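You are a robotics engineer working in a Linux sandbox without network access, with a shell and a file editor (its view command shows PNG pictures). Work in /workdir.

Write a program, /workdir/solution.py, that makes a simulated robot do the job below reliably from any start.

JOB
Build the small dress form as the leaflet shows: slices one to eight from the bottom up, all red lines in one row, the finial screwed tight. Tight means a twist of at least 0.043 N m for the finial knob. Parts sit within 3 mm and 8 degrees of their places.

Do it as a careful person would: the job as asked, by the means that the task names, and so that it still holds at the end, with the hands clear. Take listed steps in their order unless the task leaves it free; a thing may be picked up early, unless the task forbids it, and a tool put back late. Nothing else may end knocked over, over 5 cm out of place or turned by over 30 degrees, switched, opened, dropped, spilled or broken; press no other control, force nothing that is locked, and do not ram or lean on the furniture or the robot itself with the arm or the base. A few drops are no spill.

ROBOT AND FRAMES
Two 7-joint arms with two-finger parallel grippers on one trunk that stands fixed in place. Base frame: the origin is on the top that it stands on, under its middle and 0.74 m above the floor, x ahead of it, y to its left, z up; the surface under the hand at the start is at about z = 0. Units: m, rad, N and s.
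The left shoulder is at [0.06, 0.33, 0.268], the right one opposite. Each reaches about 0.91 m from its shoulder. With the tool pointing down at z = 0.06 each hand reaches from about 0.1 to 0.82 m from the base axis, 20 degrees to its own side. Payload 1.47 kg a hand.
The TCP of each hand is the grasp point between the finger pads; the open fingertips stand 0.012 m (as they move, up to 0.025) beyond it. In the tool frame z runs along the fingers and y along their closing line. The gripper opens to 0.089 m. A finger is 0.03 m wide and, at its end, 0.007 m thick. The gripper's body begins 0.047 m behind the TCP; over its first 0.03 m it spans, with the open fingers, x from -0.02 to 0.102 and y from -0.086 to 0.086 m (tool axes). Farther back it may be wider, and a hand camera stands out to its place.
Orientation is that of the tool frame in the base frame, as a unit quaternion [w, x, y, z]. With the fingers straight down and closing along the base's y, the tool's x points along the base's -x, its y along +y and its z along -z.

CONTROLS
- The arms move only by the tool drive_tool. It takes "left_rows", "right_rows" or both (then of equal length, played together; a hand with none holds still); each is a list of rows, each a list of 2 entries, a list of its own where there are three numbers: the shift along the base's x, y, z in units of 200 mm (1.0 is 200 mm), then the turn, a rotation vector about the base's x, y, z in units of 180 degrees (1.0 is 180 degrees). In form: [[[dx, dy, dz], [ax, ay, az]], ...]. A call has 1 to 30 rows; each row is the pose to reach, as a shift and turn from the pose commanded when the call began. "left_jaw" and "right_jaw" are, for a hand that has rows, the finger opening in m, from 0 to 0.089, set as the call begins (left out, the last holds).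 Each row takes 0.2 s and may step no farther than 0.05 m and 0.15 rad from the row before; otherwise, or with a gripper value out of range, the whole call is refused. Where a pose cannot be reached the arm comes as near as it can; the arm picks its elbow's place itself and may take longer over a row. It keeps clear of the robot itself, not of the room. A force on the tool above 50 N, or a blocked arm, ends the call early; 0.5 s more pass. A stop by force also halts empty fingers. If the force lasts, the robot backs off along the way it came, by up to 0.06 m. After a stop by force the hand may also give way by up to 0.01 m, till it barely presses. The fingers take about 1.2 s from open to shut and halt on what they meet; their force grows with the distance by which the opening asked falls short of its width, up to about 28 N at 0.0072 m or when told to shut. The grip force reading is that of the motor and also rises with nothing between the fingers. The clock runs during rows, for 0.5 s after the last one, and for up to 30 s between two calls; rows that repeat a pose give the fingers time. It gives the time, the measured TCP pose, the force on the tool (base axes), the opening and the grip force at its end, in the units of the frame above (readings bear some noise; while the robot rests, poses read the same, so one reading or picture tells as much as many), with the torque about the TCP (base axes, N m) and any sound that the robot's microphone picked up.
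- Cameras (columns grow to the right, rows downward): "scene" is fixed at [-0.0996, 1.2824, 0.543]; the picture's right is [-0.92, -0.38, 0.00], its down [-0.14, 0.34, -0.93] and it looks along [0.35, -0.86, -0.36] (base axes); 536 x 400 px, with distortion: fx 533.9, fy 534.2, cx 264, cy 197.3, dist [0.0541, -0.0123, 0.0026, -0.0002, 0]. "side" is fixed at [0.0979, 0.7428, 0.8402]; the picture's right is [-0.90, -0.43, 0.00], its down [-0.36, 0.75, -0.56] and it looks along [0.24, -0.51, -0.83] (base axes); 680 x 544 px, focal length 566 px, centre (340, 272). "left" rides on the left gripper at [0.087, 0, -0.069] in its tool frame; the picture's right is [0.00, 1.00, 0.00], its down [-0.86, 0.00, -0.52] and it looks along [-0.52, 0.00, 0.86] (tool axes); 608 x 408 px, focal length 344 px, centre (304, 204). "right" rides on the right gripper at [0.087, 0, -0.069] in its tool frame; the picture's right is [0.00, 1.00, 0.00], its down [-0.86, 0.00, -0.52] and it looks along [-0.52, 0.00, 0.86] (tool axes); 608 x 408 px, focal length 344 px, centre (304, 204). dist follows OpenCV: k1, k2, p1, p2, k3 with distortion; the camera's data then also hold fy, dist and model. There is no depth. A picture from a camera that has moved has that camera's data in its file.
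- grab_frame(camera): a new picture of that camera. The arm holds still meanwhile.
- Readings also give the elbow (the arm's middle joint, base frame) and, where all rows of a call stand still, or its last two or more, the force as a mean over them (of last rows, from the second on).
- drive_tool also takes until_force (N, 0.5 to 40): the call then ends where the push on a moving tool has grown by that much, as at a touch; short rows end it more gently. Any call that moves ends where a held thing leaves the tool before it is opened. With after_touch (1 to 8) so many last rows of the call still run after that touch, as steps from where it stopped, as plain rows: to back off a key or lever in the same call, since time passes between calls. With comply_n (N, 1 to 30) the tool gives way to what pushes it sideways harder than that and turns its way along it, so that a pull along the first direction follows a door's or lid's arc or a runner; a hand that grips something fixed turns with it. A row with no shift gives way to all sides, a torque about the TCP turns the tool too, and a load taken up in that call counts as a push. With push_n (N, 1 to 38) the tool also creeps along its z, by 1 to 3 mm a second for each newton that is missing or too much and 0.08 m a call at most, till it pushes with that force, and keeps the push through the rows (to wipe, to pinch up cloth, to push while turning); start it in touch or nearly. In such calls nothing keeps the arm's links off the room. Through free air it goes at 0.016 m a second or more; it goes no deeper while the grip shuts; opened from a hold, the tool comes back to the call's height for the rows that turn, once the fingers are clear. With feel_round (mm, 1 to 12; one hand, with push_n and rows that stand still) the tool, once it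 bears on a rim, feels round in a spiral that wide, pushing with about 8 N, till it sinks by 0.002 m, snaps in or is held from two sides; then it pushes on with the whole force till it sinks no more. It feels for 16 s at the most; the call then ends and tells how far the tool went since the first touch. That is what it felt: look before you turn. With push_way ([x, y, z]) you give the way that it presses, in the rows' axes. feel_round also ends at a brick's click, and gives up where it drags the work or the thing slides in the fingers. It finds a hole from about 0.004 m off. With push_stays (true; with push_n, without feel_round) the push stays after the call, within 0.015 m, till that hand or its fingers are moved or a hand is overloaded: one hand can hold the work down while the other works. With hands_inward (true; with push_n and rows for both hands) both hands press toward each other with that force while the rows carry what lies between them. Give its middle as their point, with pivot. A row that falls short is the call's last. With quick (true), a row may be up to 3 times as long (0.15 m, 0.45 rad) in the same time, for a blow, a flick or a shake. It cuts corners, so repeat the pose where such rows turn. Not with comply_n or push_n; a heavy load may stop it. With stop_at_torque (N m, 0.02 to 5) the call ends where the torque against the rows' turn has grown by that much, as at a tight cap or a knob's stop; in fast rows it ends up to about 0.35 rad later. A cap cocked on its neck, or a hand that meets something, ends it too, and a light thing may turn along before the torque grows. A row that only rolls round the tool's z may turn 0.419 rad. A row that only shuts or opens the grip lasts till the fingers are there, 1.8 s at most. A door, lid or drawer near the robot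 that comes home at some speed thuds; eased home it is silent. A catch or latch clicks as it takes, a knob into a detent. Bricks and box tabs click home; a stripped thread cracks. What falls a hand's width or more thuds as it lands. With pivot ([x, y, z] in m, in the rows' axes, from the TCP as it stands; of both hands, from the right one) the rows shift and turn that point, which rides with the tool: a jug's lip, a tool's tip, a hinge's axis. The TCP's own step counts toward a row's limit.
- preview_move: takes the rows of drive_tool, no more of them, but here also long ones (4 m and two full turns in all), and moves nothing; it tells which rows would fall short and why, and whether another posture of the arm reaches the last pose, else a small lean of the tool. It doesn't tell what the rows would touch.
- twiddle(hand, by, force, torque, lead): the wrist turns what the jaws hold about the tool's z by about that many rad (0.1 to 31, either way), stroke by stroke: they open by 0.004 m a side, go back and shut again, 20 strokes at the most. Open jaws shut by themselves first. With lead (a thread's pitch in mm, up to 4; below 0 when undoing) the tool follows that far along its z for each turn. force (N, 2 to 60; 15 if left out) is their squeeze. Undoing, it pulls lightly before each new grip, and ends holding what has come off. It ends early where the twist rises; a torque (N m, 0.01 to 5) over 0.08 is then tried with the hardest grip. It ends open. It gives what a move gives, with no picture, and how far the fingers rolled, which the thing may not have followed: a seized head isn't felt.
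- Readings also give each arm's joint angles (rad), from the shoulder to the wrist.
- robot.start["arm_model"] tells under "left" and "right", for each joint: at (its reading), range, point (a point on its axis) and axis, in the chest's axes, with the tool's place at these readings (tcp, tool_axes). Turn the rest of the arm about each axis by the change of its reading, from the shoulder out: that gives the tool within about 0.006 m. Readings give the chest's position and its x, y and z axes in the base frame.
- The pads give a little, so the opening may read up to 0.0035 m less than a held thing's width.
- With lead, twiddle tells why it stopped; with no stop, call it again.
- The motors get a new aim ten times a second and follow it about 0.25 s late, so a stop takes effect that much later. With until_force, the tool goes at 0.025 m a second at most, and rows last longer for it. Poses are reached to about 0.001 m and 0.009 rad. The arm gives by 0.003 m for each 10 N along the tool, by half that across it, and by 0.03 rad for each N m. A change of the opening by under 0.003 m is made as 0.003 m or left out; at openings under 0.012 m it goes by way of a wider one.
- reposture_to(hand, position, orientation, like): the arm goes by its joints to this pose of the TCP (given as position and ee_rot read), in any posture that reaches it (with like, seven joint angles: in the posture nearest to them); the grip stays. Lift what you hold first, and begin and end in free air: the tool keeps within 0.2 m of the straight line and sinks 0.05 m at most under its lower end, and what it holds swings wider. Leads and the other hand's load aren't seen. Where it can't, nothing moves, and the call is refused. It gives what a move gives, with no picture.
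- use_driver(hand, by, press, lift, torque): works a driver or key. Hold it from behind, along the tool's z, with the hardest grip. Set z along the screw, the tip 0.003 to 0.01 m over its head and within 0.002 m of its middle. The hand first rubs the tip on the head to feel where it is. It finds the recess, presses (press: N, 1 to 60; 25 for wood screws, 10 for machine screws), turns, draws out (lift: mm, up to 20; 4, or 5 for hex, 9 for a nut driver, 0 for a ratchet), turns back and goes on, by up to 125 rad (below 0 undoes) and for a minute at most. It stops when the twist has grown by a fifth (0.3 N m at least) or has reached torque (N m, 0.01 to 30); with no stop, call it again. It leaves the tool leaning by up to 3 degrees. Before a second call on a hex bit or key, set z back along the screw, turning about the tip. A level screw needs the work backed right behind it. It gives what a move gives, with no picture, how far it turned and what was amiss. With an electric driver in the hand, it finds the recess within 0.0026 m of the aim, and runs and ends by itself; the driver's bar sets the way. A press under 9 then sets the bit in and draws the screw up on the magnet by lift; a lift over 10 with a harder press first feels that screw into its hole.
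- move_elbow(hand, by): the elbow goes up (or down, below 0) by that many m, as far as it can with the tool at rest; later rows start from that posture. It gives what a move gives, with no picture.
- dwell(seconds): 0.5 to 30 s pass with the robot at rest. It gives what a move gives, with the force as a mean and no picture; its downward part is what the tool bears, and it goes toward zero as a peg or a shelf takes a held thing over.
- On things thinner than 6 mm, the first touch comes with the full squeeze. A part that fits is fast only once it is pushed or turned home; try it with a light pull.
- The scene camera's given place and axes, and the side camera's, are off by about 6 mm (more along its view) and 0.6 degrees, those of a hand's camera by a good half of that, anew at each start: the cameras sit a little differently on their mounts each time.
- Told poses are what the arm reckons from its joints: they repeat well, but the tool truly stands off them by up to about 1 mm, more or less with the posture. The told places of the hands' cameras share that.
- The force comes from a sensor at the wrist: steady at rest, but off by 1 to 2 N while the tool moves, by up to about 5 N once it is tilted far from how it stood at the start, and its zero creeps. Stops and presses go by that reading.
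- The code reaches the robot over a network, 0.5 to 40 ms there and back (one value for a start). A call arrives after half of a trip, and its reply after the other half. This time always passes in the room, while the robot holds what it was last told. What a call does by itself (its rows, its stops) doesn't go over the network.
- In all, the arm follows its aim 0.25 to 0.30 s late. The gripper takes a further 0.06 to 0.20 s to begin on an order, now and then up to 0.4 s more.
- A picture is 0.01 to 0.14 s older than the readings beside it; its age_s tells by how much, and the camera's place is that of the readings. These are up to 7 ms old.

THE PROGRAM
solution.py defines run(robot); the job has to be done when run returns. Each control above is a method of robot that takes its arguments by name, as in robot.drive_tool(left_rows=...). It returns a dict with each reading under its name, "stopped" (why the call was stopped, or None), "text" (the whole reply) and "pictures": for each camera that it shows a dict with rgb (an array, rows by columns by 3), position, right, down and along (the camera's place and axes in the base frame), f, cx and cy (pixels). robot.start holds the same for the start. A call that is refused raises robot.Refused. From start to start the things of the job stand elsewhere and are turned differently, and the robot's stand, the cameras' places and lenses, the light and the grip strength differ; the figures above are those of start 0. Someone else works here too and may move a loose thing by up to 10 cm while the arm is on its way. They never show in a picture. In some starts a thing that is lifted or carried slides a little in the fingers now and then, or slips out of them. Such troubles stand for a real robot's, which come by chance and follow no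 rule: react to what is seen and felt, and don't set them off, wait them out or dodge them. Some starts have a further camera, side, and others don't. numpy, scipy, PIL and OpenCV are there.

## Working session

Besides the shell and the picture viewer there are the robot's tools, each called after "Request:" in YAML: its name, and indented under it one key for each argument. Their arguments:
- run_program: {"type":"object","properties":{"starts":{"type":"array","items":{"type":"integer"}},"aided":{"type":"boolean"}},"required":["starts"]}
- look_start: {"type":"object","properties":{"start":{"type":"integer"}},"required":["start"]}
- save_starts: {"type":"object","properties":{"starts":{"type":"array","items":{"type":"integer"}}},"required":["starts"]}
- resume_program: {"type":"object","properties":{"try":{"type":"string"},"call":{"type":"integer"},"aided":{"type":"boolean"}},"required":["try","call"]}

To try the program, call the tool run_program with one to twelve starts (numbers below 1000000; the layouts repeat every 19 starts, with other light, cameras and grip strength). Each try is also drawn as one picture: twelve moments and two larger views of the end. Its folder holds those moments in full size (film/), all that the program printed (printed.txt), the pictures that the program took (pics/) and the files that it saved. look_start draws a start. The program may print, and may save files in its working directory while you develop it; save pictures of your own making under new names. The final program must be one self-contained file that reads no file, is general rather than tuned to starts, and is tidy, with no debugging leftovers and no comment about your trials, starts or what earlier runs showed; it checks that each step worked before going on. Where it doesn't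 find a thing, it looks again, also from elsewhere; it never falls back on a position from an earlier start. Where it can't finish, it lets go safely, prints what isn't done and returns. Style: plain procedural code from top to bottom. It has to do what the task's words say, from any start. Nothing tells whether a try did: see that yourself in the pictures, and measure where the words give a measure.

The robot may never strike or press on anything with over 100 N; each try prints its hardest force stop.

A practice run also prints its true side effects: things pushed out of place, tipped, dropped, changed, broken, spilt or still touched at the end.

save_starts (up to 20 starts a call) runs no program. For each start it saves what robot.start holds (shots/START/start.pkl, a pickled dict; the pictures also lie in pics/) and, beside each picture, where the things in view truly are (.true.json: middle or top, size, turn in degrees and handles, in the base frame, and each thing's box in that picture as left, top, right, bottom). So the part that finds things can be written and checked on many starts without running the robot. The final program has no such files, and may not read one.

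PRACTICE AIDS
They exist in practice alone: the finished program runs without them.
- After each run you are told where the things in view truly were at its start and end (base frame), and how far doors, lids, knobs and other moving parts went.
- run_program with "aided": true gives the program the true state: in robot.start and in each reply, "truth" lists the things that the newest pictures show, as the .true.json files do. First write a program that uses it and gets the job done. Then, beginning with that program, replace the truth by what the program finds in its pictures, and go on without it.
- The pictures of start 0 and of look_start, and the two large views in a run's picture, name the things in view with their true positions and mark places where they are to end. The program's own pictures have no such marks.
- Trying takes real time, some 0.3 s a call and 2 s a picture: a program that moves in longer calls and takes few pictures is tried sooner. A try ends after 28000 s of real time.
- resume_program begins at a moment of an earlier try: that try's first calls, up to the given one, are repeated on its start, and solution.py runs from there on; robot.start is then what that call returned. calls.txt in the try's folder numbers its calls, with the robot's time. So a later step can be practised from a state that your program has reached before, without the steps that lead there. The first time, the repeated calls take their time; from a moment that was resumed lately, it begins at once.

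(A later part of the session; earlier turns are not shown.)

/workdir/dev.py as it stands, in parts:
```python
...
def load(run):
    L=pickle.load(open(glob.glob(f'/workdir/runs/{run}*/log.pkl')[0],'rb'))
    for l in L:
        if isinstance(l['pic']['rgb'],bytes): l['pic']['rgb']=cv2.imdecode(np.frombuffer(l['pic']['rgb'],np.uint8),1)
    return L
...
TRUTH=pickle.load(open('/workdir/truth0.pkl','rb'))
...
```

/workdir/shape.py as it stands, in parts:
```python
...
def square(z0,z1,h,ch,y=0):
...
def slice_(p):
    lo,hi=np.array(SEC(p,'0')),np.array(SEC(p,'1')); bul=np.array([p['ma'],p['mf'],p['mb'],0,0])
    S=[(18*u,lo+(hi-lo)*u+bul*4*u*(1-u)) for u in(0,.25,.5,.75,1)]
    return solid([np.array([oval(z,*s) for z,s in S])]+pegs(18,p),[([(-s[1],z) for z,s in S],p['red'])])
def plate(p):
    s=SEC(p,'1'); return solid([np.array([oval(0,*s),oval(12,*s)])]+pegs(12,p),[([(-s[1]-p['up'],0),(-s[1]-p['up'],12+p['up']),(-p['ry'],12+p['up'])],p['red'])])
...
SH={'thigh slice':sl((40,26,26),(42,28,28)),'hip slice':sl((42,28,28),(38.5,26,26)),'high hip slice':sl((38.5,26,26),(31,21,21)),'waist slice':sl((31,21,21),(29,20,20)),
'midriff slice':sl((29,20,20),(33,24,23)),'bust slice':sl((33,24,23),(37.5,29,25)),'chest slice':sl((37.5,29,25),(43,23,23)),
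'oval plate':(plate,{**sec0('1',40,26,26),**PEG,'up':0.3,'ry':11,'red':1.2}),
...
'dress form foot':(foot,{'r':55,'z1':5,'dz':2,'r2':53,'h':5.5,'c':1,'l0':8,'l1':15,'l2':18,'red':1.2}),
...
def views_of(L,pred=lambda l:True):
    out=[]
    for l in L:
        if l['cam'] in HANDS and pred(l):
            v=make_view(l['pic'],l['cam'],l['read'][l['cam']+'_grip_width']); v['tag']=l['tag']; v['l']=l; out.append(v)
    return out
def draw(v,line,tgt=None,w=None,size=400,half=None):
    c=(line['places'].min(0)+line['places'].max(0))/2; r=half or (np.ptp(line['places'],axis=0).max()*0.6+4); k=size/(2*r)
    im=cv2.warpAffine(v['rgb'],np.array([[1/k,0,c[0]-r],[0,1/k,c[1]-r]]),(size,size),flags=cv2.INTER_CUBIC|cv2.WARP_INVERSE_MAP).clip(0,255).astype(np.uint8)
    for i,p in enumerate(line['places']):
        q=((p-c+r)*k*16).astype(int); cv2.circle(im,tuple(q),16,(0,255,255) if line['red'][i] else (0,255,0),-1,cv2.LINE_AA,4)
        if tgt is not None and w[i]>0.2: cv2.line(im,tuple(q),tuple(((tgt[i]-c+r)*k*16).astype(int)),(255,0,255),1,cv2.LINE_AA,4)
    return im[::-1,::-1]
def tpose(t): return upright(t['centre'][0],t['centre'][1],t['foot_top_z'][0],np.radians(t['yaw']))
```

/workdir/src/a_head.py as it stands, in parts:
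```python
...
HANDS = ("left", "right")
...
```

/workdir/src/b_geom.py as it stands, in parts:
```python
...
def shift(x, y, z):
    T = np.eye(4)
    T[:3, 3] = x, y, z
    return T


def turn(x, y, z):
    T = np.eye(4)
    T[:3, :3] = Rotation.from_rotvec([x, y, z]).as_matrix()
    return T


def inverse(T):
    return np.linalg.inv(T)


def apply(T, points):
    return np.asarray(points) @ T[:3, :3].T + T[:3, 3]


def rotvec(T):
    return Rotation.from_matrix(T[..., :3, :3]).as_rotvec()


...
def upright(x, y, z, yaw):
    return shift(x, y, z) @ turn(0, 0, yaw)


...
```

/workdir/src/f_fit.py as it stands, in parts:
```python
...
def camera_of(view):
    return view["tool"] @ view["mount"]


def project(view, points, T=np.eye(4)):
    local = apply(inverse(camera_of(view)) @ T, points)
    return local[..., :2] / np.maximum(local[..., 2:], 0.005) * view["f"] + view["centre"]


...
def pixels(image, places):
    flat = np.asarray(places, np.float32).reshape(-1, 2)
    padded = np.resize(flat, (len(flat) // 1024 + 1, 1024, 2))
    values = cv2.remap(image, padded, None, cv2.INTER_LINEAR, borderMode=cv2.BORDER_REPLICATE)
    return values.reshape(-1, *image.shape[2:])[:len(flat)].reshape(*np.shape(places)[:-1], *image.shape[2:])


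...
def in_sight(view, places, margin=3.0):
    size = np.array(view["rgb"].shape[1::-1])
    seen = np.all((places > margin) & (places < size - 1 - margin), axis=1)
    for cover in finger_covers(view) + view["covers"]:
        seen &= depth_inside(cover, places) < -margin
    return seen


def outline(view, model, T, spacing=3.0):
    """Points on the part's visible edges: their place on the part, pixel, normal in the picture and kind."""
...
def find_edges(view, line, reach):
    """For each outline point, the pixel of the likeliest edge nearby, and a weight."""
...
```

```bash
cd /workdir; cat dev.py shape.py ba.py mos.py rect.py
```

```text
import pickle,glob,os,sys,time,json
from mos import mos
from rect import proj
for _f in sorted(glob.glob('/workdir/src/[a-y]_*.py')): exec(compile(open(_f).read(),_f,'exec'))
def load(run):
    L=pickle.load(open(glob.glob(f'/workdir/runs/{run}*/log.pkl')[0],'rb'))
    for l in L:
        if isinstance(l['pic']['rgb'],bytes): l['pic']['rgb']=cv2.imdecode(np.frombuffer(l['pic']['rgb'],np.uint8),1)
    return L
def start_of(s): return pickle.load(open(f'/workdir/shots/{s%19}/start.pkl','rb'))
TRUTH=pickle.load(open('/workdir/truth0.pkl','rb'))
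def crop(l,c,half,size=300):
    uv,z=proj(l['pic'],np.array(c,float)); r=half*l['pic']['f']/z
    M=np.array([[2*r/size,0,uv[0]-r],[0,2*r/size,uv[1]-r]])
    return cv2.warpAffine(l['pic']['rgb'],M,(size,size),flags=cv2.INTER_CUBIC|cv2.WARP_INVERSE_MAP)[::-1,::-1]
from dev import *
def oval(z,a,front,back,nf=2.,nb=2.,n=64,cx=0):
    t=(np.arange(n)+0.5)*2*np.pi/n; c,s=np.cos(t),np.sin(t); p=np.where(s<0,nf,nb); b=np.where(s<0,front,back)
    r=(np.abs(c)**p+np.abs(s)**p)**(-1/p)
    return np.column_stack([cx+a*r*c,b*r*s,np.full(n,z)])
def turned(prof,x=0,y=0,n=32): return np.array([oval(z,r,r,r,n=n)+[x,y,0] for z,r in prof])
def square(z0,z1,h,ch,y=0):
    return np.array([[[sx*w,y+sy*w,z] for sx,sy in((1,1),(-1,1),(-1,-1),(1,-1))] for z,w in((z0,h),(z1-ch,h))],float)
def solid(pieces,reds=()):
    V=[];out=[];n0=0
    for rings in pieces:
        K,N,_=rings.shape; idx=n0+np.arange(K*N).reshape(K,N); nxt=np.roll(idx,-1,1)
        rr=np.roll(rings,-1,1); side=unit(np.cross(rr[1:]-rings[:-1],rings[1:]-rr[:-1]))
        above=np.concatenate([side[1:],np.tile(UP,(1,N,1))])
        E=np.vstack([np.stack([idx[1:],nxt[1:]],-1).reshape(-1,2),np.stack([idx[:-1],idx[1:]],-1).reshape(-1,2)])
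        Nn=np.vstack([np.stack([side,above],2).reshape(-1,2,3),np.stack([side,np.roll(side,1,1)],2).reshape(-1,2,3)])
        sharp=(Nn[:,0]*Nn[:,1]).sum(1)<0.75
        out.append({'index':idx.ravel(),'edges':E[sharp],'normals':Nn[sharp],'kinds':np.ones(sharp.sum(),int)}); V.append(rings.reshape(-1,3)); n0+=K*N
    for path,half in reds:   # path: (y,z) from the bottom up along the front
        path=np.array(path,float); d=np.diff(path,axis=0); nn=unit(np.column_stack([0*d[:,0],-d[:,1],d[:,0]]))
        for sg in(1,-1):
            V.append(np.column_stack([np.full(len(path),sg*half),path])); i=n0+np.arange(len(path)); n0+=len(path)
            E=np.column_stack([i[:-1],i[1:]])[:,::sg]; p=out[0]
            p['edges']=np.vstack([p['edges'],E]); p['normals']=np.vstack([p['normals'],np.stack([nn,nn],1)]); p['kinds']=np.append(p['kinds'],[2]*len(E))
    return {'vertices':np.vstack(V)/1000,'pieces':out}
def pegs(z,p): return [turned([(z,r),(z+p['ph'],r-p['pc'])],x,p['py'],16) for x,r in((-p['px'],p['r1']),(p['px'],p['r2']))]
SEC=lambda p,k:[p[k+'a'],p[k+'f'],p[k+'b'],p[k+'nf'],p[k+'nb']]
def sec0(k,a,f,b): return {k+'a':a,k+'f':f,k+'b':b,k+'nf':2.2,k+'nb':2.2}
PEG={'px':12,'r1':4.5,'r2':3.3,'ph':7.6,'pc':0.3,'py':0}
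def slice_(p):
    lo,hi=np.array(SEC(p,'0')),np.array(SEC(p,'1')); bul=np.array([p['ma'],p['mf'],p['mb'],0,0])
    S=[(18*u,lo+(hi-lo)*u+bul*4*u*(1-u)) for u in(0,.25,.5,.75,1)]
    return solid([np.array([oval(z,*s) for z,s in S])]+pegs(18,p),[([(-s[1],z) for z,s in S],p['red'])])
def plate(p):
    s=SEC(p,'1'); return solid([np.array([oval(0,*s),oval(12,*s)])]+pegs(12,p),[([(-s[1]-p['up'],0),(-s[1]-p['up'],12+p['up']),(-p['ry'],12+p['up'])],p['red'])])
def shoulder(p):
    S=[(z,[p[f'a{i}'],p[f'f{i}'],p[f'b{i}'],p['n'],p['n']]) for i,z in enumerate((0,4,8,12,15,18))]
    return solid([np.array([oval(z,*s) for z,s in S]),square(18,26,p['h'],p['c'],0)],[([(-s[1],z) for z,s in S[:4]],p['red'])])
def foot(p):
    return solid([turned([(0,p['r']),(p['z1'],p['r']),(p['z1']+p['dz'],p['r2']),(18,12)],n=72),square(18,30,p['h'],p['c'])],[([(-52,p['l0']),(-24,p['l1']),(-17,p['l2'])],p['red'])])
def stem(p):
    return solid([turned([(0,p['r']),(p['z1'],p['r']),(p['z2'],p['w'])]),turned([(p['z2'],p['w']),(p['z3'],p['r2'])]),square(28,36,p['h'],p['c'])])
def neck(p):
    return solid([turned([(0,p['r']),(p['z'],p['r']-p['c'])]),turned([(16,p['s']),(23.5,p['s']-0.2)],n=16)])
def finial(p): return solid([turned([(z,p[f'r{i}']) for i,z in enumerate((0,4,8,12,15,18,20))]+[(p['top'],2)])])
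def sl(lo,hi): return (slice_,{**sec0('0',*lo),**sec0('1',*hi),'ma':0,'mf':0,'mb':0,'red':4,**PEG})
SH={'thigh slice':sl((40,26,26),(42,28,28)),'hip slice':sl((42,28,28),(38.5,26,26)),'high hip slice':sl((38.5,26,26),(31,21,21)),'waist slice':sl((31,21,21),(29,20,20)),
'midriff slice':sl((29,20,20),(33,24,23)),'bust slice':sl((33,24,23),(37.5,29,25)),'chest slice':sl((37.5,29,25),(43,23,23)),
'oval plate':(plate,{**sec0('1',40,26,26),**PEG,'up':0.3,'ry':11,'red':1.2}),
'shoulder slice':(shoulder,{**{f'a{i}':v for i,v in enumerate((43,44.5,43,38,31,22))},**{f'{k}{i}':v for k in'fb' for i,v in enumerate((23,22,20,17,15,11))},'n':2.2,'h':4.5,'c':0.6,'red':4}),
'dress form foot':(foot,{'r':55,'z1':5,'dz':2,'r2':53,'h':5.5,'c':1,'l0':8,'l1':15,'l2':18,'red':1.2}),
'turned stem':(stem,{'r':14,'z1':12,'z2':19,'w':8,'z3':28,'r2':13,'h':4.5,'c':0.6}),
'neck block':(neck,{'r':13,'z':15.5,'c':0.2,'s':3}),
'finial knob':(finial,{**{f'r{i}':v for i,v in enumerate((8,10,11,11,10.3,8,5))},'top':21})}
def views_of(L,pred=lambda l:True):
    out=[]
    for l in L:
        if l['cam'] in HANDS and pred(l):
            v=make_view(l['pic'],l['cam'],l['read'][l['cam']+'_grip_width']); v['tag']=l['tag']; v['l']=l; out.append(v)
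    return out
def draw(v,line,tgt=None,w=None,size=400,half=None):
    c=(line['places'].min(0)+line['places'].max(0))/2; r=half or (np.ptp(line['places'],axis=0).max()*0.6+4); k=size/(2*r)
    im=cv2.warpAffine(v['rgb'],np.array([[1/k,0,c[0]-r],[0,1/k,c[1]-r]]),(size,size),flags=cv2.INTER_CUBIC|cv2.WARP_INVERSE_MAP).clip(0,255).astype(np.uint8)
    for i,p in enumerate(line['places']):
        q=((p-c+r)*k*16).astype(int); cv2.circle(im,tuple(q),16,(0,255,255) if line['red'][i] else (0,255,0),-1,cv2.LINE_AA,4)
        if tgt is not None and w[i]>0.2: cv2.line(im,tuple(q),tuple(((tgt[i]-c+r)*k*16).astype(int)),(255,0,255),1,cv2.LINE_AA,4)
    return im[::-1,::-1]
def tpose(t): return upright(t['centre'][0],t['centre'][1],t['foot_top_z'][0],np.radians(t['yaw']))
from shape import *
def nud(x): return shift(*x[:3])@turn(*x[3:])
runs=[('006_start4',4),('006_start12',12)]
V=[];POSE={};MT={}
for r,s in runs:
    for v in views_of(load(r),lambda l:l['tag'] not in('ped','hand')): v['s']=s; v['tool0']=v['tool']; v['dx']=np.zeros(6); V.append(v)
    for n in SH: POSE[s,n]=tpose(TRUTH[s][n])
    for h in HANDS: MT[s,h]=np.zeros(6)
P={n:dict(p) for n,(f,p) in SH.items()}
pairs=[]
for i,v in enumerate(V):
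    for n in SH:
        uv=project(v,[[0,0,0.01]],POSE[v['s'],n]); d=np.linalg.norm(camera_of(v)[:3,3]-POSE[v['s'],n][:3,3])
        if n==v['tag'] or (d<0.22 and in_sight(v,uv,50)[0]): pairs.append((i,n))
print(len(V),len(pairs))
off={};N=0
def add(k,n):
    global N; off[k]=np.arange(N,N+n); N+=n
for k in MT: add(('m',k),6)
for i in range(len(V)): add(('v',i),6)
for k in POSE: add(('p',k),3)
for n in P: add(('s',n),len(P[n]))
add('f',2); FK=np.zeros(2)
for it,(reach,shp) in enumerate([(10,0),(10,0),(8,0),(6,0),(6,1),(5,1),(4,1),(4,1),(3,1),(3,1),(2.5,1),(2.5,1),(2,1),(2,1)]):
    H=np.zeros((N,N)); g=np.zeros(N); M={};dV={}; st={n:[] for n in P}
    for n in P:
        fn=SH[n][0]; M[n]=fn(P[n]); dV[n]=np.stack([(fn({**P[n],k:P[n][k]+1e-3})['vertices']-M[n]['vertices'])/1e-3 for k in P[n]],-1)
    for i,n in pairs:
        v=V[i]; s=v['s']; v['mount']=MOUNT@nud(MT[s,v['hand']]); v['tool']=v['tool0']@nud(v['dx']); T=POSE[s,n]
        line=outline(v,M[n],T)
        if len(line['points'])<10: continue
        tgt,w=find_edges(v,line,reach); e=((tgt-line['places'])*line['normals']).sum(1); w=w/(1+(e/(reach*0.25))**2)**2
        if reach>5: w=w*(line['owners']==0)
        st[n].append(np.column_stack([e,w,line['owners'],line['kinds']]))
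        C=inverse(camera_of(v)); X=apply(C@T,line['points']); nn=line['normals']
        G=v['f']/X[:,2:]*np.column_stack([nn,-(nn*X[:,:2]).sum(1)/X[:,2]])
        Jm=-np.hstack([G,np.cross(X,G)]); Xt=apply(v['mount'],X); Gt=G@v['mount'][:3,:3].T; Jv=-np.hstack([Gt,np.cross(Xt,Gt)])
        Gl=G@(C@T)[:3,:3]; Jp=np.column_stack([Gl[:,:2],np.cross(line['points'],Gl)[:,2]])
        D=dV[n][line['ends'][:,0]]*(1-line['part'][...,None])+dV[n][line['ends'][:,1]]*line['part'][...,None]; Js=np.einsum('ek,ekp->ep',Gl,D)*shp
        u=X[:,:2]/X[:,2:]; rad=(u*nn).sum(1)*v['f']; Jf=np.column_stack([rad,rad*(u*u).sum(1)])
        J=np.hstack([Jm,Jv,Jp,Js,Jf*0]); ix=np.concatenate([off['m',(s,v['hand'])],off['v',i],off['p',(s,n)],off['s',n],off['f']]); w=w/0.8**2
        H[np.ix_(ix,ix)]+=J.T@(J*w[:,None]); g[ix]+=J.T@(w*e)
    def prior(ix,sig,cur): H[ix,ix]+=1/np.square(sig); g[ix]-=cur/np.square(sig)
    for k in MT: prior(off['m',k],np.array([.005]*3+[.008]*3),MT[k])
    for i,v in enumerate(V): prior(off['v',i],np.array([.0005]*3+[.0015]*3),v['dx'])
    for k in POSE: prior(off['p',k],np.array([.002,.002,.02]),0)
    for n in P: prior(off['s',n],0.3,0); prior(off['s',n],3.,np.array([P[n][k]-SH[n][1][k] for k in P[n]]))
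    prior(off['f'],1,0)
    d=np.linalg.solve(H,g)
    for k in MT: MT[k]=MT[k]+d[off['m',k]]
    for i,v in enumerate(V): v['dx']=v['dx']+d[off['v',i]]
    for k in POSE: x=d[off['p',k]]; POSE[k]=POSE[k]@upright(x[0],x[1],0,x[2])
    for n in P:
        for k,x in zip(P[n],d[off['s',n]]): P[n][k]+=x
for k in MT: print(k,(MT[k]*1000).round(1))
print('view dx',(np.std([v['dx'] for v in V],0)*1000).round(2))
for n in P:
    a=np.vstack(st[n]); rms=lambda m:np.sqrt((a[m,0]**2*a[m,1]).sum()/max(a[m,1].sum(),1e-9))
    print(n,'rms %.2f w %.2f | pegs %.2f w %.2f'%(rms(a[:,2]==0),a[a[:,2]==0,1].mean(),rms(a[:,2]>0),a[a[:,2]>0,1].mean() if (a[:,2]>0).any() else 0),' '.join(f'{k}={x:.2f}' for k,x in P[n].items()))
    print('    ',[((inverse(tpose(TRUTH[s][n]))@POSE[s,n])[:2,3]*1000).round(1).tolist()+[round(np.degrees(rotvec(inverse(tpose(TRUTH[s][n]))@POSE[s,n])[2]),1).item()] for r,s in runs])
pickle.dump((P,POSE,MT,[v['dx'] for v in V]),open('ba.pkl','wb'))
ims=[]
for n in P:
    for v in [v for v in V if v['tag']==n and v['s']==4][0:3:2]:
        line=outline(v,SH[n][0](P[n]),POSE[4,n]); ims.append(draw(v,line,size=320))
mos(ims,6,'v/a.png')
import sys,numpy as np
from PIL import Image
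def mos(files,cols,out,scale=1,rot=False):
    ims=[Image.open(f).convert('RGB') if isinstance(f,str) else Image.fromarray(f) for f in files]
    if rot: ims=[i.rotate(180) for i in ims]
    ims=[i.resize((int(i.width*scale),int(i.height*scale)),Image.LANCZOS) for i in ims]
    w=max(i.width for i in ims);h=max(i.height for i in ims)
    M=Image.new('RGB',(w*cols,h*((len(ims)+cols-1)//cols)))
    for k,i in enumerate(ims): M.paste(i,((k%cols)*w,(k//cols)*h))
    M.save(out)
import numpy as np,cv2,pickle
def proj(pic,P):
    d=np.asarray(P)-pic['position']; z=d@pic['along']; x=d@pic['right']/z; y=d@pic['down']/z
    if 'dist' in pic:
        k1,k2,p1,p2,k3=pic['dist']; r=x*x+y*y; g=1+k1*r+k2*r*r+k3*r**3
        x,y=x*g+2*p1*x*y+p2*(r+2*x*x), y*g+p1*(r+2*y*y)+2*p2*x*y
    return np.stack([pic['cx']+pic['f']*x,pic['cy']+pic.get('fy',pic['f'])*y],-1),z
def top(pic,x0,x1,y0,y1,res,z=0):
    X,Y=np.meshgrid(np.arange(x1,x0,-res),np.arange(y1,y0,-res),indexing='ij')
    uv,d=proj(pic,np.stack([X,Y,np.full_like(X,z)],-1)); uv[d<0]=-1
    return cv2.remap(pic['rgb'],uv[...,0].astype('f4'),uv[...,1].astype('f4'),cv2.INTER_LINEAR)
```

View /workdir/start0/pics/000_side.png

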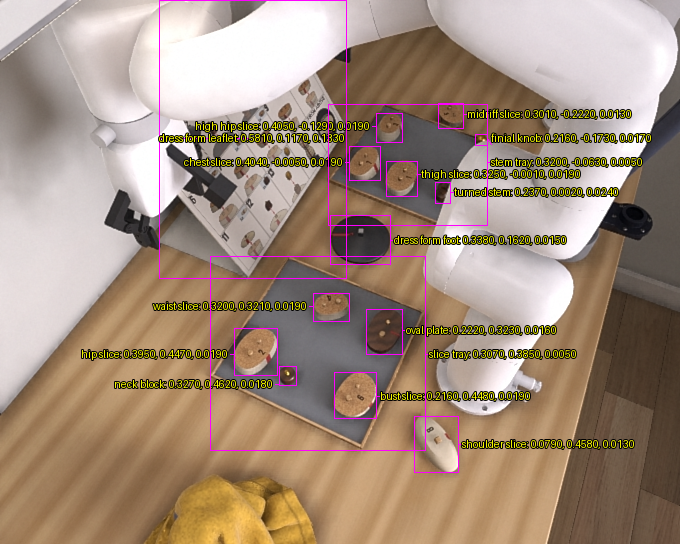

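View /workdir/v/a.png

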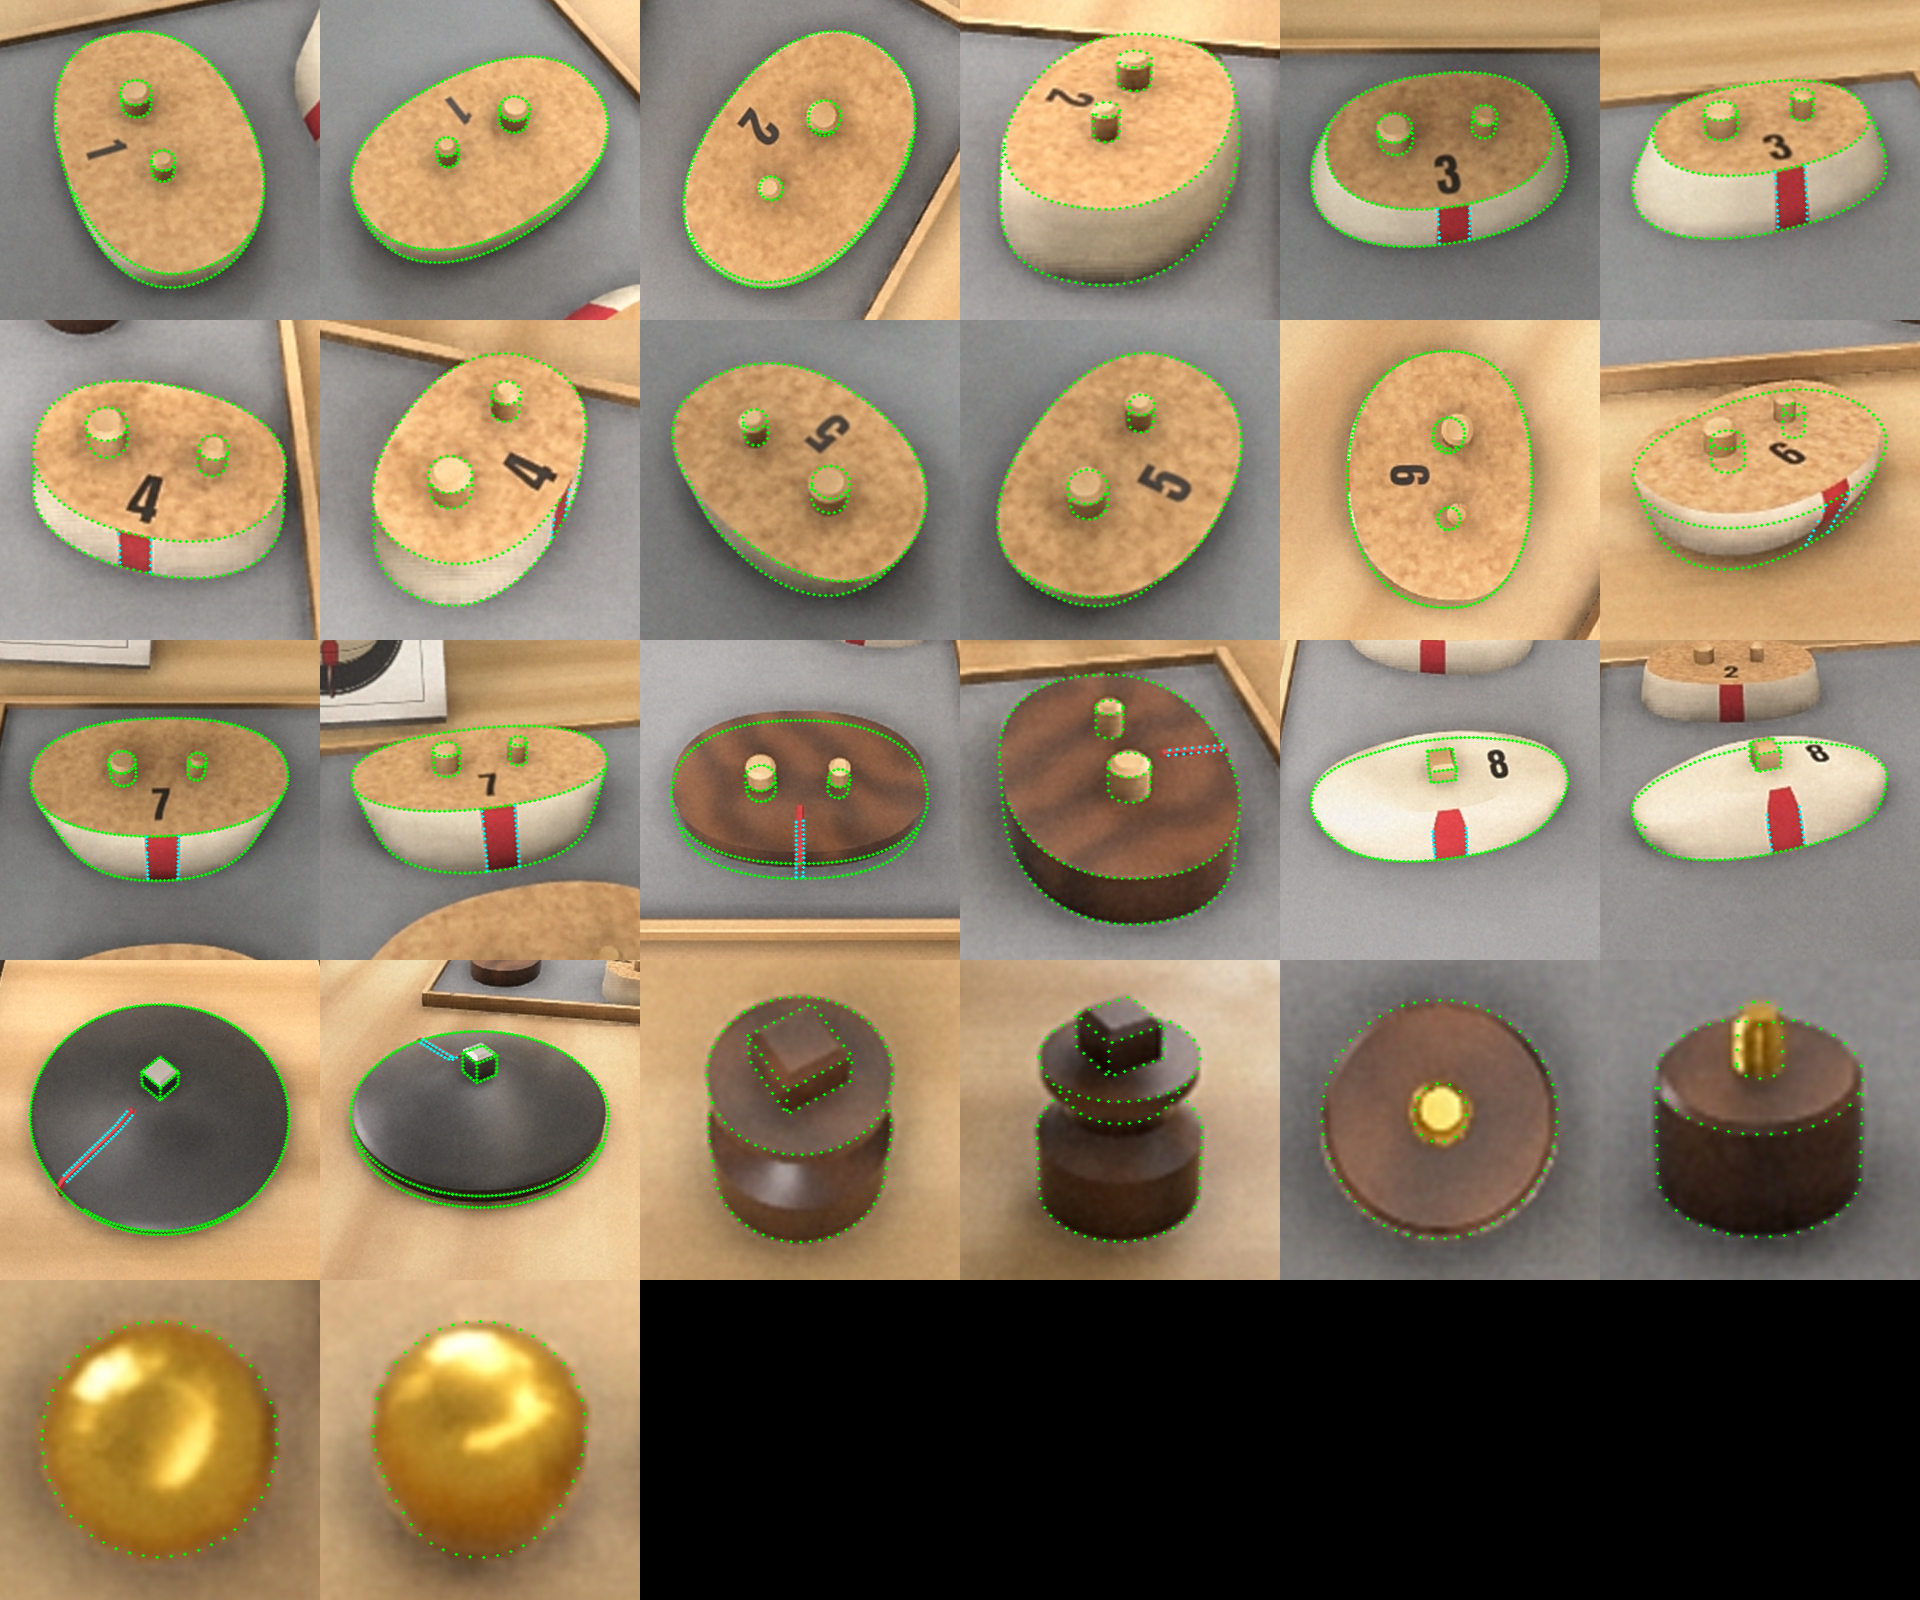

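```bash
cd /workdir; cat ex5.py; python -c "
from dev import *
print(TRUTH[4]['thigh slice']); print(TRUTH[4]['finial knob']); print(TRUTH[4].keys())
L=load('006_start4'); print([ (l['tag'],l['cam']) for l in L][:30])
"
```

```text
def run(robot):
    job,T=aided_job(robot)
    try:
        park(job,'left'); park(job,'right')
        for h,names in (('left',['dress form foot','oval plate','hip slice','waist slice','bust slice','shoulder slice','neck block']),('right',['dress form foot','turned stem','thigh slice','high hip slice','midriff slice','chest slice','finial knob'])):
            for n in names:
                c=np.array(T[n]['centre']); k=0
                views=[(y,0.0,0.075) for y in (-150,-75,0,75,150)]+[(y,0.5,0.06) for y in (-120,120)]+[(y,-0.5,0.11) for y in (-100,-10,100,180)]
                G=[pointing_down(*c,np.radians(y),l)@shift(0,0,-d) for y,l,d in views]
                job['room']['x']=0
                Q,g=postures(job,h,G,form_balls(job),touching=True)
                for i in np.argsort(Q[:,6]*(1 if joints(job,h)[6]<0 else -1)):
                    if g[i]>0.012 and travel(job,h,G[i],Q[i]): snap(job,h,n); k+=1
                print(h,n,k)
            if h=='left':
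                for G in (pointing_down(0.24,0.0,0.12,np.pi,-0.4),pointing_down(0.17,0.13,0.12,-2.3,-0.4),pointing_down(0.17,-0.12,0.14,2.3,-0.4),pointing_down(0.17,0.02,0.3,np.pi,0.2)):
                    if travel(job,h,G): snap(job,h,'ped')
                for y in (0,np.pi/2,np.pi,-np.pi/2):
                    travel(job,'right',pointing_down(0.36,-0.15,0.2,y+0.4*(y==0)))
                    if travel(job,h,pointing_down(0.36,0.10,0.33,-np.pi/2,-0.9)): snap(job,h,'hand')
                park(job,'right')
            park(job,h)
    finally: savelog()
{'name': 'thigh slice', 'centre': [0.359, 0.047, 0.019], 'size': [0.084, 0.056, 0.026], 'yaw': -86.0, 'tilt': 0, 'foot_top_z': [0.006, 0.032]}
{'name': 'finial knob', 'centre': [0.218, -0.162, 0.011], 'size': [0.022, 0.022, 0.021], 'yaw': 57.0, 'tilt': 0, 'foot_top_z': [0.0, 0.021]}
dict_keys(['dress form foot', 'turned stem', 'oval plate', 'thigh slice', 'hip slice', 'high hip slice', 'waist slice', 'midriff slice', 'bust slice', 'chest slice', 'shoulder slice', 'neck block', 'finial knob', 'yellow t-shirt', 'stem tray', 'dress form leaflet'])
[('dress form foot', 'left'), ('dress form foot', 'left'), ('dress form foot', 'left'), ('dress form foot', 'left'), ('dress form foot', 'left'), ('dress form foot', 'left'), ('dress form foot', 'left'), ('dress form foot', 'left'), ('dress form foot', 'left'), ('oval plate', 'left'), ('oval plate', 'left'), ('oval plate', 'left'), ('oval plate', 'left'), ('oval plate', 'left'), ('oval plate', 'left'), ('oval plate', 'left'), ('oval plate', 'left'), ('oval plate', 'left'), ('hip slice', 'left'), ('hip slice', 'left'), ('hip slice', 'left'), ('hip slice', 'left'), ('hip slice', 'left'), ('hip slice', 'left'), ('hip slice', 'left'), ('hip slice', 'left'), ('hip slice', 'left'), ('waist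 slice', 'left'), ('waist slice', 'left'), ('waist slice', 'left')]
```

```bash
cd /workdir; cat > ba2.py <<'EOF'
from shape import *
import copy
def nud(x): return shift(*x[:3])@turn(*x[3:])
runs=[('006_start4',4),('006_start12',12)]
P0=pickle.load(open('ba.pkl','rb'))[0]
# shared parameters
G={'n':2.28,'px':12,'r1':4.5,'r2':3.2,'ph':6.65}
secs=[(40,25,27),(41.7,25.8,29.9),(38.2,24.8,27.1),(30.9,21.6,20.3),(28.4,21.1,19.0),(33,26.8,20.2),(37.3,30.5,24.3),(42.6,23,23)]
for i,s in enumerate(secs):
    for k,x in zip('afb',s): G[f'{k}{i}']=x
for i in range(7):
    for k in 'afb': G[f'm{k}{i}']=0.3
    G[f'red{i}']=4.5
names=['thigh slice','hip slice','high hip slice','waist slice','midriff slice','bust slice','chest slice']
def peg(g): return {'px':g['px'],'r1':g['r1'],'r2':g['r2'],'ph':g['ph'],'pc':0.0,'py':0}
def sec(k,g,i): return {k+'a':g[f'a{i}'],k+'f':g[f'f{i}'],k+'b':g[f'b{i}'],k+'nf':g['n'],k+'nb':g['n']}
def mk(n,g):
    if n in names:
        i=names.index(n); return slice_({**sec('0',g,i),**sec('1',g,i+1),'ma':g[f'ma{i}'],'mf':g[f'mf{i}'],'mb':g[f'mb{i}'],'red':g[f'red{i}'],**peg(g)})
    own={k.split(':')[1]:v for k,v in g.items() if k.startswith(n+':')}
    if n=='oval plate': return plate({**own,**peg(g)})
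    return SH[n][0](own)
for n in SH:
    if n not in names:
        for k,x in P0[n].items():
            if k not in PEG or n!='oval plate': G[n+':'+k]=x
for k,x in {'1a':40,'1f':25,'1b':27,'1nf':2.28,'1nb':2.28}.items(): G['oval plate:'+k]=x
G0=dict(G); keys=list(G)
V=[];POSE={};MT={}
for r,s in runs:
    for v in views_of(load(r),lambda l:l['tag'] not in('ped','hand')): v['s']=s; v['tool0']=v['tool']; v['dx']=np.zeros(6); V.append(v)
    for n in SH:
        vs=mk(n,G)['vertices']; POSE[s,n]=tpose(TRUTH[s][n])@shift(0,-(vs[:,1].max()+vs[:,1].min())/2*(n!='dress form foot'),0)
    for h in HANDS: MT[s,h]=np.zeros(6)
POSE0=copy.deepcopy(POSE)
pairs=[]
for i,v in enumerate(V):
    for n in SH:
        uv=project(v,[[0,0,0.01]],POSE[v['s'],n]); d=np.linalg.norm(camera_of(v)[:3,3]-POSE[v['s'],n][:3,3])
        if n==v['tag'] or (d<0.22 and in_sight(v,uv,50)[0]): pairs.append((i,n))
print(len(V),len(pairs))
def best_shift(v,line,R):
    rgb=cv2.GaussianBlur(v['rgb'],(0,0),1.2); gx=cv2.Sobel(rgb,cv2.CV_32F,1,0)/8; gy=cv2.Sobel(rgb,cv2.CV_32F,0,1)/8
    g=np.arange(-R,R+1); D=np.stack(np.meshgrid(g,g),-1).reshape(-1,2); m=line['owners']==0
    pl=line['places'][m][None]+D[:,None]; nn=line['normals'][m]
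    a=np.linalg.norm(pixels(gx,pl)*nn[:,:1]+pixels(gy,pl)*nn[:,1:],axis=-1); b=np.linalg.norm(pixels(gx,pl)*nn[:,1:]-pixels(gy,pl)*nn[:,:1],axis=-1)
    sc=(np.clip(a-b,0,None)/(a+4)).mean(1); return D[sc.argmax()],sc.max()
off={};N=0
def add(k,n):
    global N; off[k]=np.arange(N,N+n); N+=n
for k in MT: add(('m',k),6)
for i in range(len(V)): add(('v',i),6)
for k in POSE: add(('p',k),3)
add('s',len(keys))
for it,(reach,shp) in enumerate([(-18,0),(-8,0),(4,0),(4,0),(4,1),(3,1),(3,1),(3,1),(2.5,1),(2.5,1),(2,1),(2,1)]):
    H=np.zeros((N,N)); g=np.zeros(N); M={};dV={}; st={n:[] for n in SH}
    for n in SH:
        M[n]=mk(n,G); d=np.stack([(mk(n,{**G,k:G[k]+1e-3})['vertices']-M[n]['vertices'])/1e-3 if (':' not in k or k.startswith(n)) else 0*M[n]['vertices'] for k in keys],-1)
        use=np.flatnonzero(np.abs(d).max((0,1))>0); dV[n]=(use,d[...,use])
    for i,n in pairs:
        v=V[i]; s=v['s']; v['mount']=MOUNT@nud(MT[s,v['hand']]); v['tool']=v['tool0']@nud(v['dx']); T=POSE[s,n]
        if reach<0 and v['tag']!=n: continue
        line=outline(v,M[n],T)
        if len(line['points'])<10: continue
        if reach<0:
            D,sc=best_shift(v,line,-reach); e=line['normals']@D; w=np.full(len(e),4/len(e))*(sc>0.3)
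        else:
            tgt,w=find_edges(v,line,reach); e=((tgt-line['places'])*line['normals']).sum(1); w=w/(1+(e/(reach*0.25))**2)**2
        st[n].append(np.column_stack([e,w,line['owners'],line['kinds']]))
        C=inverse(camera_of(v)); X=apply(C@T,line['points']); nn=line['normals']
        Gm=v['f']/X[:,2:]*np.column_stack([nn,-(nn*X[:,:2]).sum(1)/X[:,2]])
        Jm=-np.hstack([Gm,np.cross(X,Gm)]); Xt=apply(v['mount'],X); Gt=Gm@v['mount'][:3,:3].T; Jv=-np.hstack([Gt,np.cross(Xt,Gt)])
        Gl=Gm@(C@T)[:3,:3]; Jp=np.column_stack([Gl[:,:2],np.cross(line['points'],Gl)[:,2]])
        use,dv=dV[n]
        D=dv[line['ends'][:,0]]*(1-line['part'][...,None])+dv[line['ends'][:,1]]*line['part'][...,None]; Js=np.einsum('ek,ekp->ep',Gl,D)*shp
        J=np.hstack([Jm,Jv,Jp,Js]); ix=np.concatenate([off['m',(s,v['hand'])],off['v',i],off['p',(s,n)],off['s'][use]]); w=w/0.8**2
        H[np.ix_(ix,ix)]+=J.T@(J*w[:,None]); g[ix]+=J.T@(w*e)
    def prior(ix,sig,cur): H[ix,ix]+=1/np.square(sig); g[ix]-=cur/np.square(sig)
    for k in MT: prior(off['m',k],np.array([.005]*3+[.008]*3),MT[k])
    for i,v in enumerate(V): prior(off['v',i],np.array([.0005]*3+[.0015]*3),v['dx'])
    for k in POSE:
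        E=inverse(POSE0[k])@POSE[k]; prior(off['p',k],np.array([.001,.001,.02]),np.array([E[0,3],E[1,3],rotvec(E)[2]]))
    prior(off['s'],0.3,0); prior(off['s'],3.,np.array([G[k]-G0[k] for k in keys]))
    d=np.linalg.solve(H,g)
    for k in MT: MT[k]=MT[k]+d[off['m',k]]
    for i,v in enumerate(V): v['dx']=v['dx']+d[off['v',i]]
    for k in POSE: x=d[off['p',k]]; POSE[k]=POSE[k]@upright(x[0],x[1],0,x[2])
    for k,x in zip(keys,d[off['s']]): G[k]+=x
    if it<3: print([(MT[k]*1000).round(1).tolist() for k in MT])
for k in MT: print(k,(MT[k]*1000).round(1))
print('view dx',(np.std([v['dx'] for v in V],0)*1000).round(2))
print(' '.join(f'{k}={x:.2f}' for k,x in G.items() if ':' not in k))
for n in SH:
    a=np.vstack(st[n]); rms=lambda m:np.sqrt((a[m,0]**2*a[m,1]).sum()/max(a[m,1].sum(),1e-9))
    print(n,'rms %.2f w %.2f | pegs %.2f w %.2f'%(rms(a[:,2]==0),a[a[:,2]==0,1].mean(),rms(a[:,2]>0),a[a[:,2]>0,1].mean() if (a[:,2]>0).any() else 0),' '.join(f'{k.split(":")[1]}={x:.2f}' for k,x in G.items() if k.startswith(n+':')))
    print('    ',[((inverse(POSE0[s,n])@POSE[s,n])[:2,3]*1000).round(1).tolist()+[round(np.degrees(rotvec(inverse(POSE0[s,n])@POSE[s,n])[2]),1).item()] for r,s in runs])
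pickle.dump((G,POSE,MT,[v['dx'] for v in V]),open('ba2.pkl','wb'))
ims=[]
for n in ['oval plate','bust slice','shoulder slice','dress form foot','turned stem','neck block']:
    for s in (4,12):
      for v in [v for v in V if v['tag']==n and v['s']==s][0:5:2]:
        line=outline(v,mk(n,G),POSE[s,n]); ims.append(draw(v,line,size=300))
mos(ims,6,'v/a.png')
EOF
time python ba2.py
```

```text
252 334
[[1.0, -0.9, 0.3, 13.0, 2.4, 1.3], [0.4, -0.0, -0.0, -5.3, 2.1, 1.6], [1.8, 1.7, -0.7, -30.1, 6.8, 2.2], [0.1, 1.8, -0.4, -1.6, -0.8, 0.4]]
[[1.1, -1.3, 0.4, 10.9, 1.5, 0.7], [0.3, 0.3, -0.0, -3.6, 2.0, 2.3], [2.3, 2.4, -0.7, -26.2, 4.1, 0.2], [0.0, 2.8, -0.7, 3.6, -0.4, -0.2]]
[[1.7, -1.3, -0.8, 10.2, -1.1, 0.7], [0.7, 1.3, 1.3, 2.8, -0.0, 1.4], [2.3, 4.0, 0.6, -16.2, 4.0, -0.5], [-0.1, 2.1, -1.7, -0.9, 0.6, 0.0]]
(4, 'left') [ 2.4 -1.3 -2.   9.9 -5.1 -0. ]
(4, 'right') [0.7 1.9 5.  6.9 0.4 2.2]
(12, 'left') [ 2.8  5.6  1.8 -7.6  1.7 -2.3]
(12, 'right') [-0.2  2.  -2.4 -1.2  0.8  1. ]
view dx [0.39 0.31 0.32 0.43 0.39 0.46]
n=2.27 px=12.04 r1=4.56 r2=3.23 ph=6.63 a0=40.07 f0=25.05 b0=26.98 a1=41.63 f1=25.80 b1=29.79 a2=38.11 f2=24.57 b2=27.31 a3=30.92 f3=21.52 b3=20.45 a4=28.44 f4=21.23 b4=19.05 a5=33.00 f5=26.63 b5=20.49 a6=37.02 f6=31.86 b6=22.30 a7=42.78 f7=23.75 b7=22.60 ma0=1.22 mf0=0.87 mb0=1.12 red0=5.19 ma1=1.08 mf1=0.90 mb1=0.79 red1=5.02 ma2=0.97 mf2=0.46 mb2=0.14 red2=4.19 ma3=-0.12 mf3=-0.27 mb3=-0.02 red3=3.56 ma4=0.84 mf4=-0.63 mb4=0.30 red4=3.77 ma5=0.13 mf5=1.09 mb5=0.40 red5=4.58 ma6=0.64 mf6=0.71 mb6=0.94 red6=4.98
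thigh slice rms 0.19 w 0.55 | pegs 0.24 w 0.38 
     [[0.7, 0.3, -0.1], [0.6, 0.0, -0.1]]
hip slice rms 0.19 w 0.60 | pegs 0.21 w 0.50 
     [[0.3, 0.6, -0.0], [0.1, 0.5, 0.0]]
high hip slice rms 0.20 w 0.57 | pegs 0.21 w 0.47 
     [[-0.4, 0.3, -0.0], [0.1, 0.3, 0.1]]
waist slice rms 0.15 w 0.70 | pegs 0.19 w 0.57 
     [[-0.3, 0.6, 0.2], [-0.2, -0.1, -0.6]]
midriff slice rms 0.16 w 0.61 | pegs 0.23 w 0.43 
     [[0.2, -0.9, -0.2], [0.8, -0.1, -0.0]]
bust slice rms 0.19 w 0.61 | pegs 0.21 w 0.51 
     [[0.2, 1.5, -0.2], [0.2, 1.8, 0.0]]
chest slice rms 0.21 w 0.49 | pegs 0.24 w 0.38 
     [[0.4, 1.2, -0.2], [0.2, 2.0, -0.0]]
oval plate rms 0.15 w 0.70 | pegs 0.19 w 0.64 1a=40.06 1f=25.01 1b=27.11 1nf=2.27 1nb=2.28 up=0.28 ry=11.00 red=1.05
     [[-0.0, -0.1, -0.1], [0.2, -0.3, 0.0]]
shoulder slice rms 0.20 w 0.59 | pegs 0.19 w 0.57 a0=42.42 a1=44.57 a2=45.11 a3=41.87 a4=33.55 a5=22.05 f0=23.93 f1=22.13 f2=20.02 f3=17.90 f4=16.74 f5=11.72 b0=22.51 b1=21.89 b2=21.00 b3=18.90 b4=17.57 b5=11.04 n=2.30 h=4.03 c=1.70 red=5.51
     [[0.1, 0.5, -0.1], [0.1, 0.5, 0.1]]
dress form foot rms 0.16 w 0.65 | pegs 0.26 w 0.41 r=55.28 z1=5.87 dz=2.95 r2=52.35 h=5.13 c=2.48 l0=9.18 l1=13.15 l2=16.38 red=1.40
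     [[0.0, 0.4, 0.2], [-0.1, 0.3, 0.6]]
turned stem rms 0.18 w 0.68 | pegs 0.19 w 0.52 r=13.97 z1=12.57 z2=20.42 w=9.05 z3=27.62 r2=13.09 h=5.11 c=1.74
     [[0.1, 0.3, 0.1], [0.0, -0.2, 0.5]]
neck block rms 0.19 w 0.62 | pegs 0.32 w 0.32 r=12.76 z=14.92 c=0.19 s=2.81
     [[-0.5, -0.2, 0.4], [0.4, 0.2, -0.1]]
finial knob rms 0.24 w 0.46 | pegs 0.00 w 0.00 r0=8.87 r1=9.70 r2=10.51 r3=10.90 r4=10.53 r5=9.10 r6=5.19 top=21.00
     [[0.0, -0.0, -0.0], [-0.7, -0.1, -0.2]]
real	0m38.360s
user	0m35.857s
sys	0m3.577s
```

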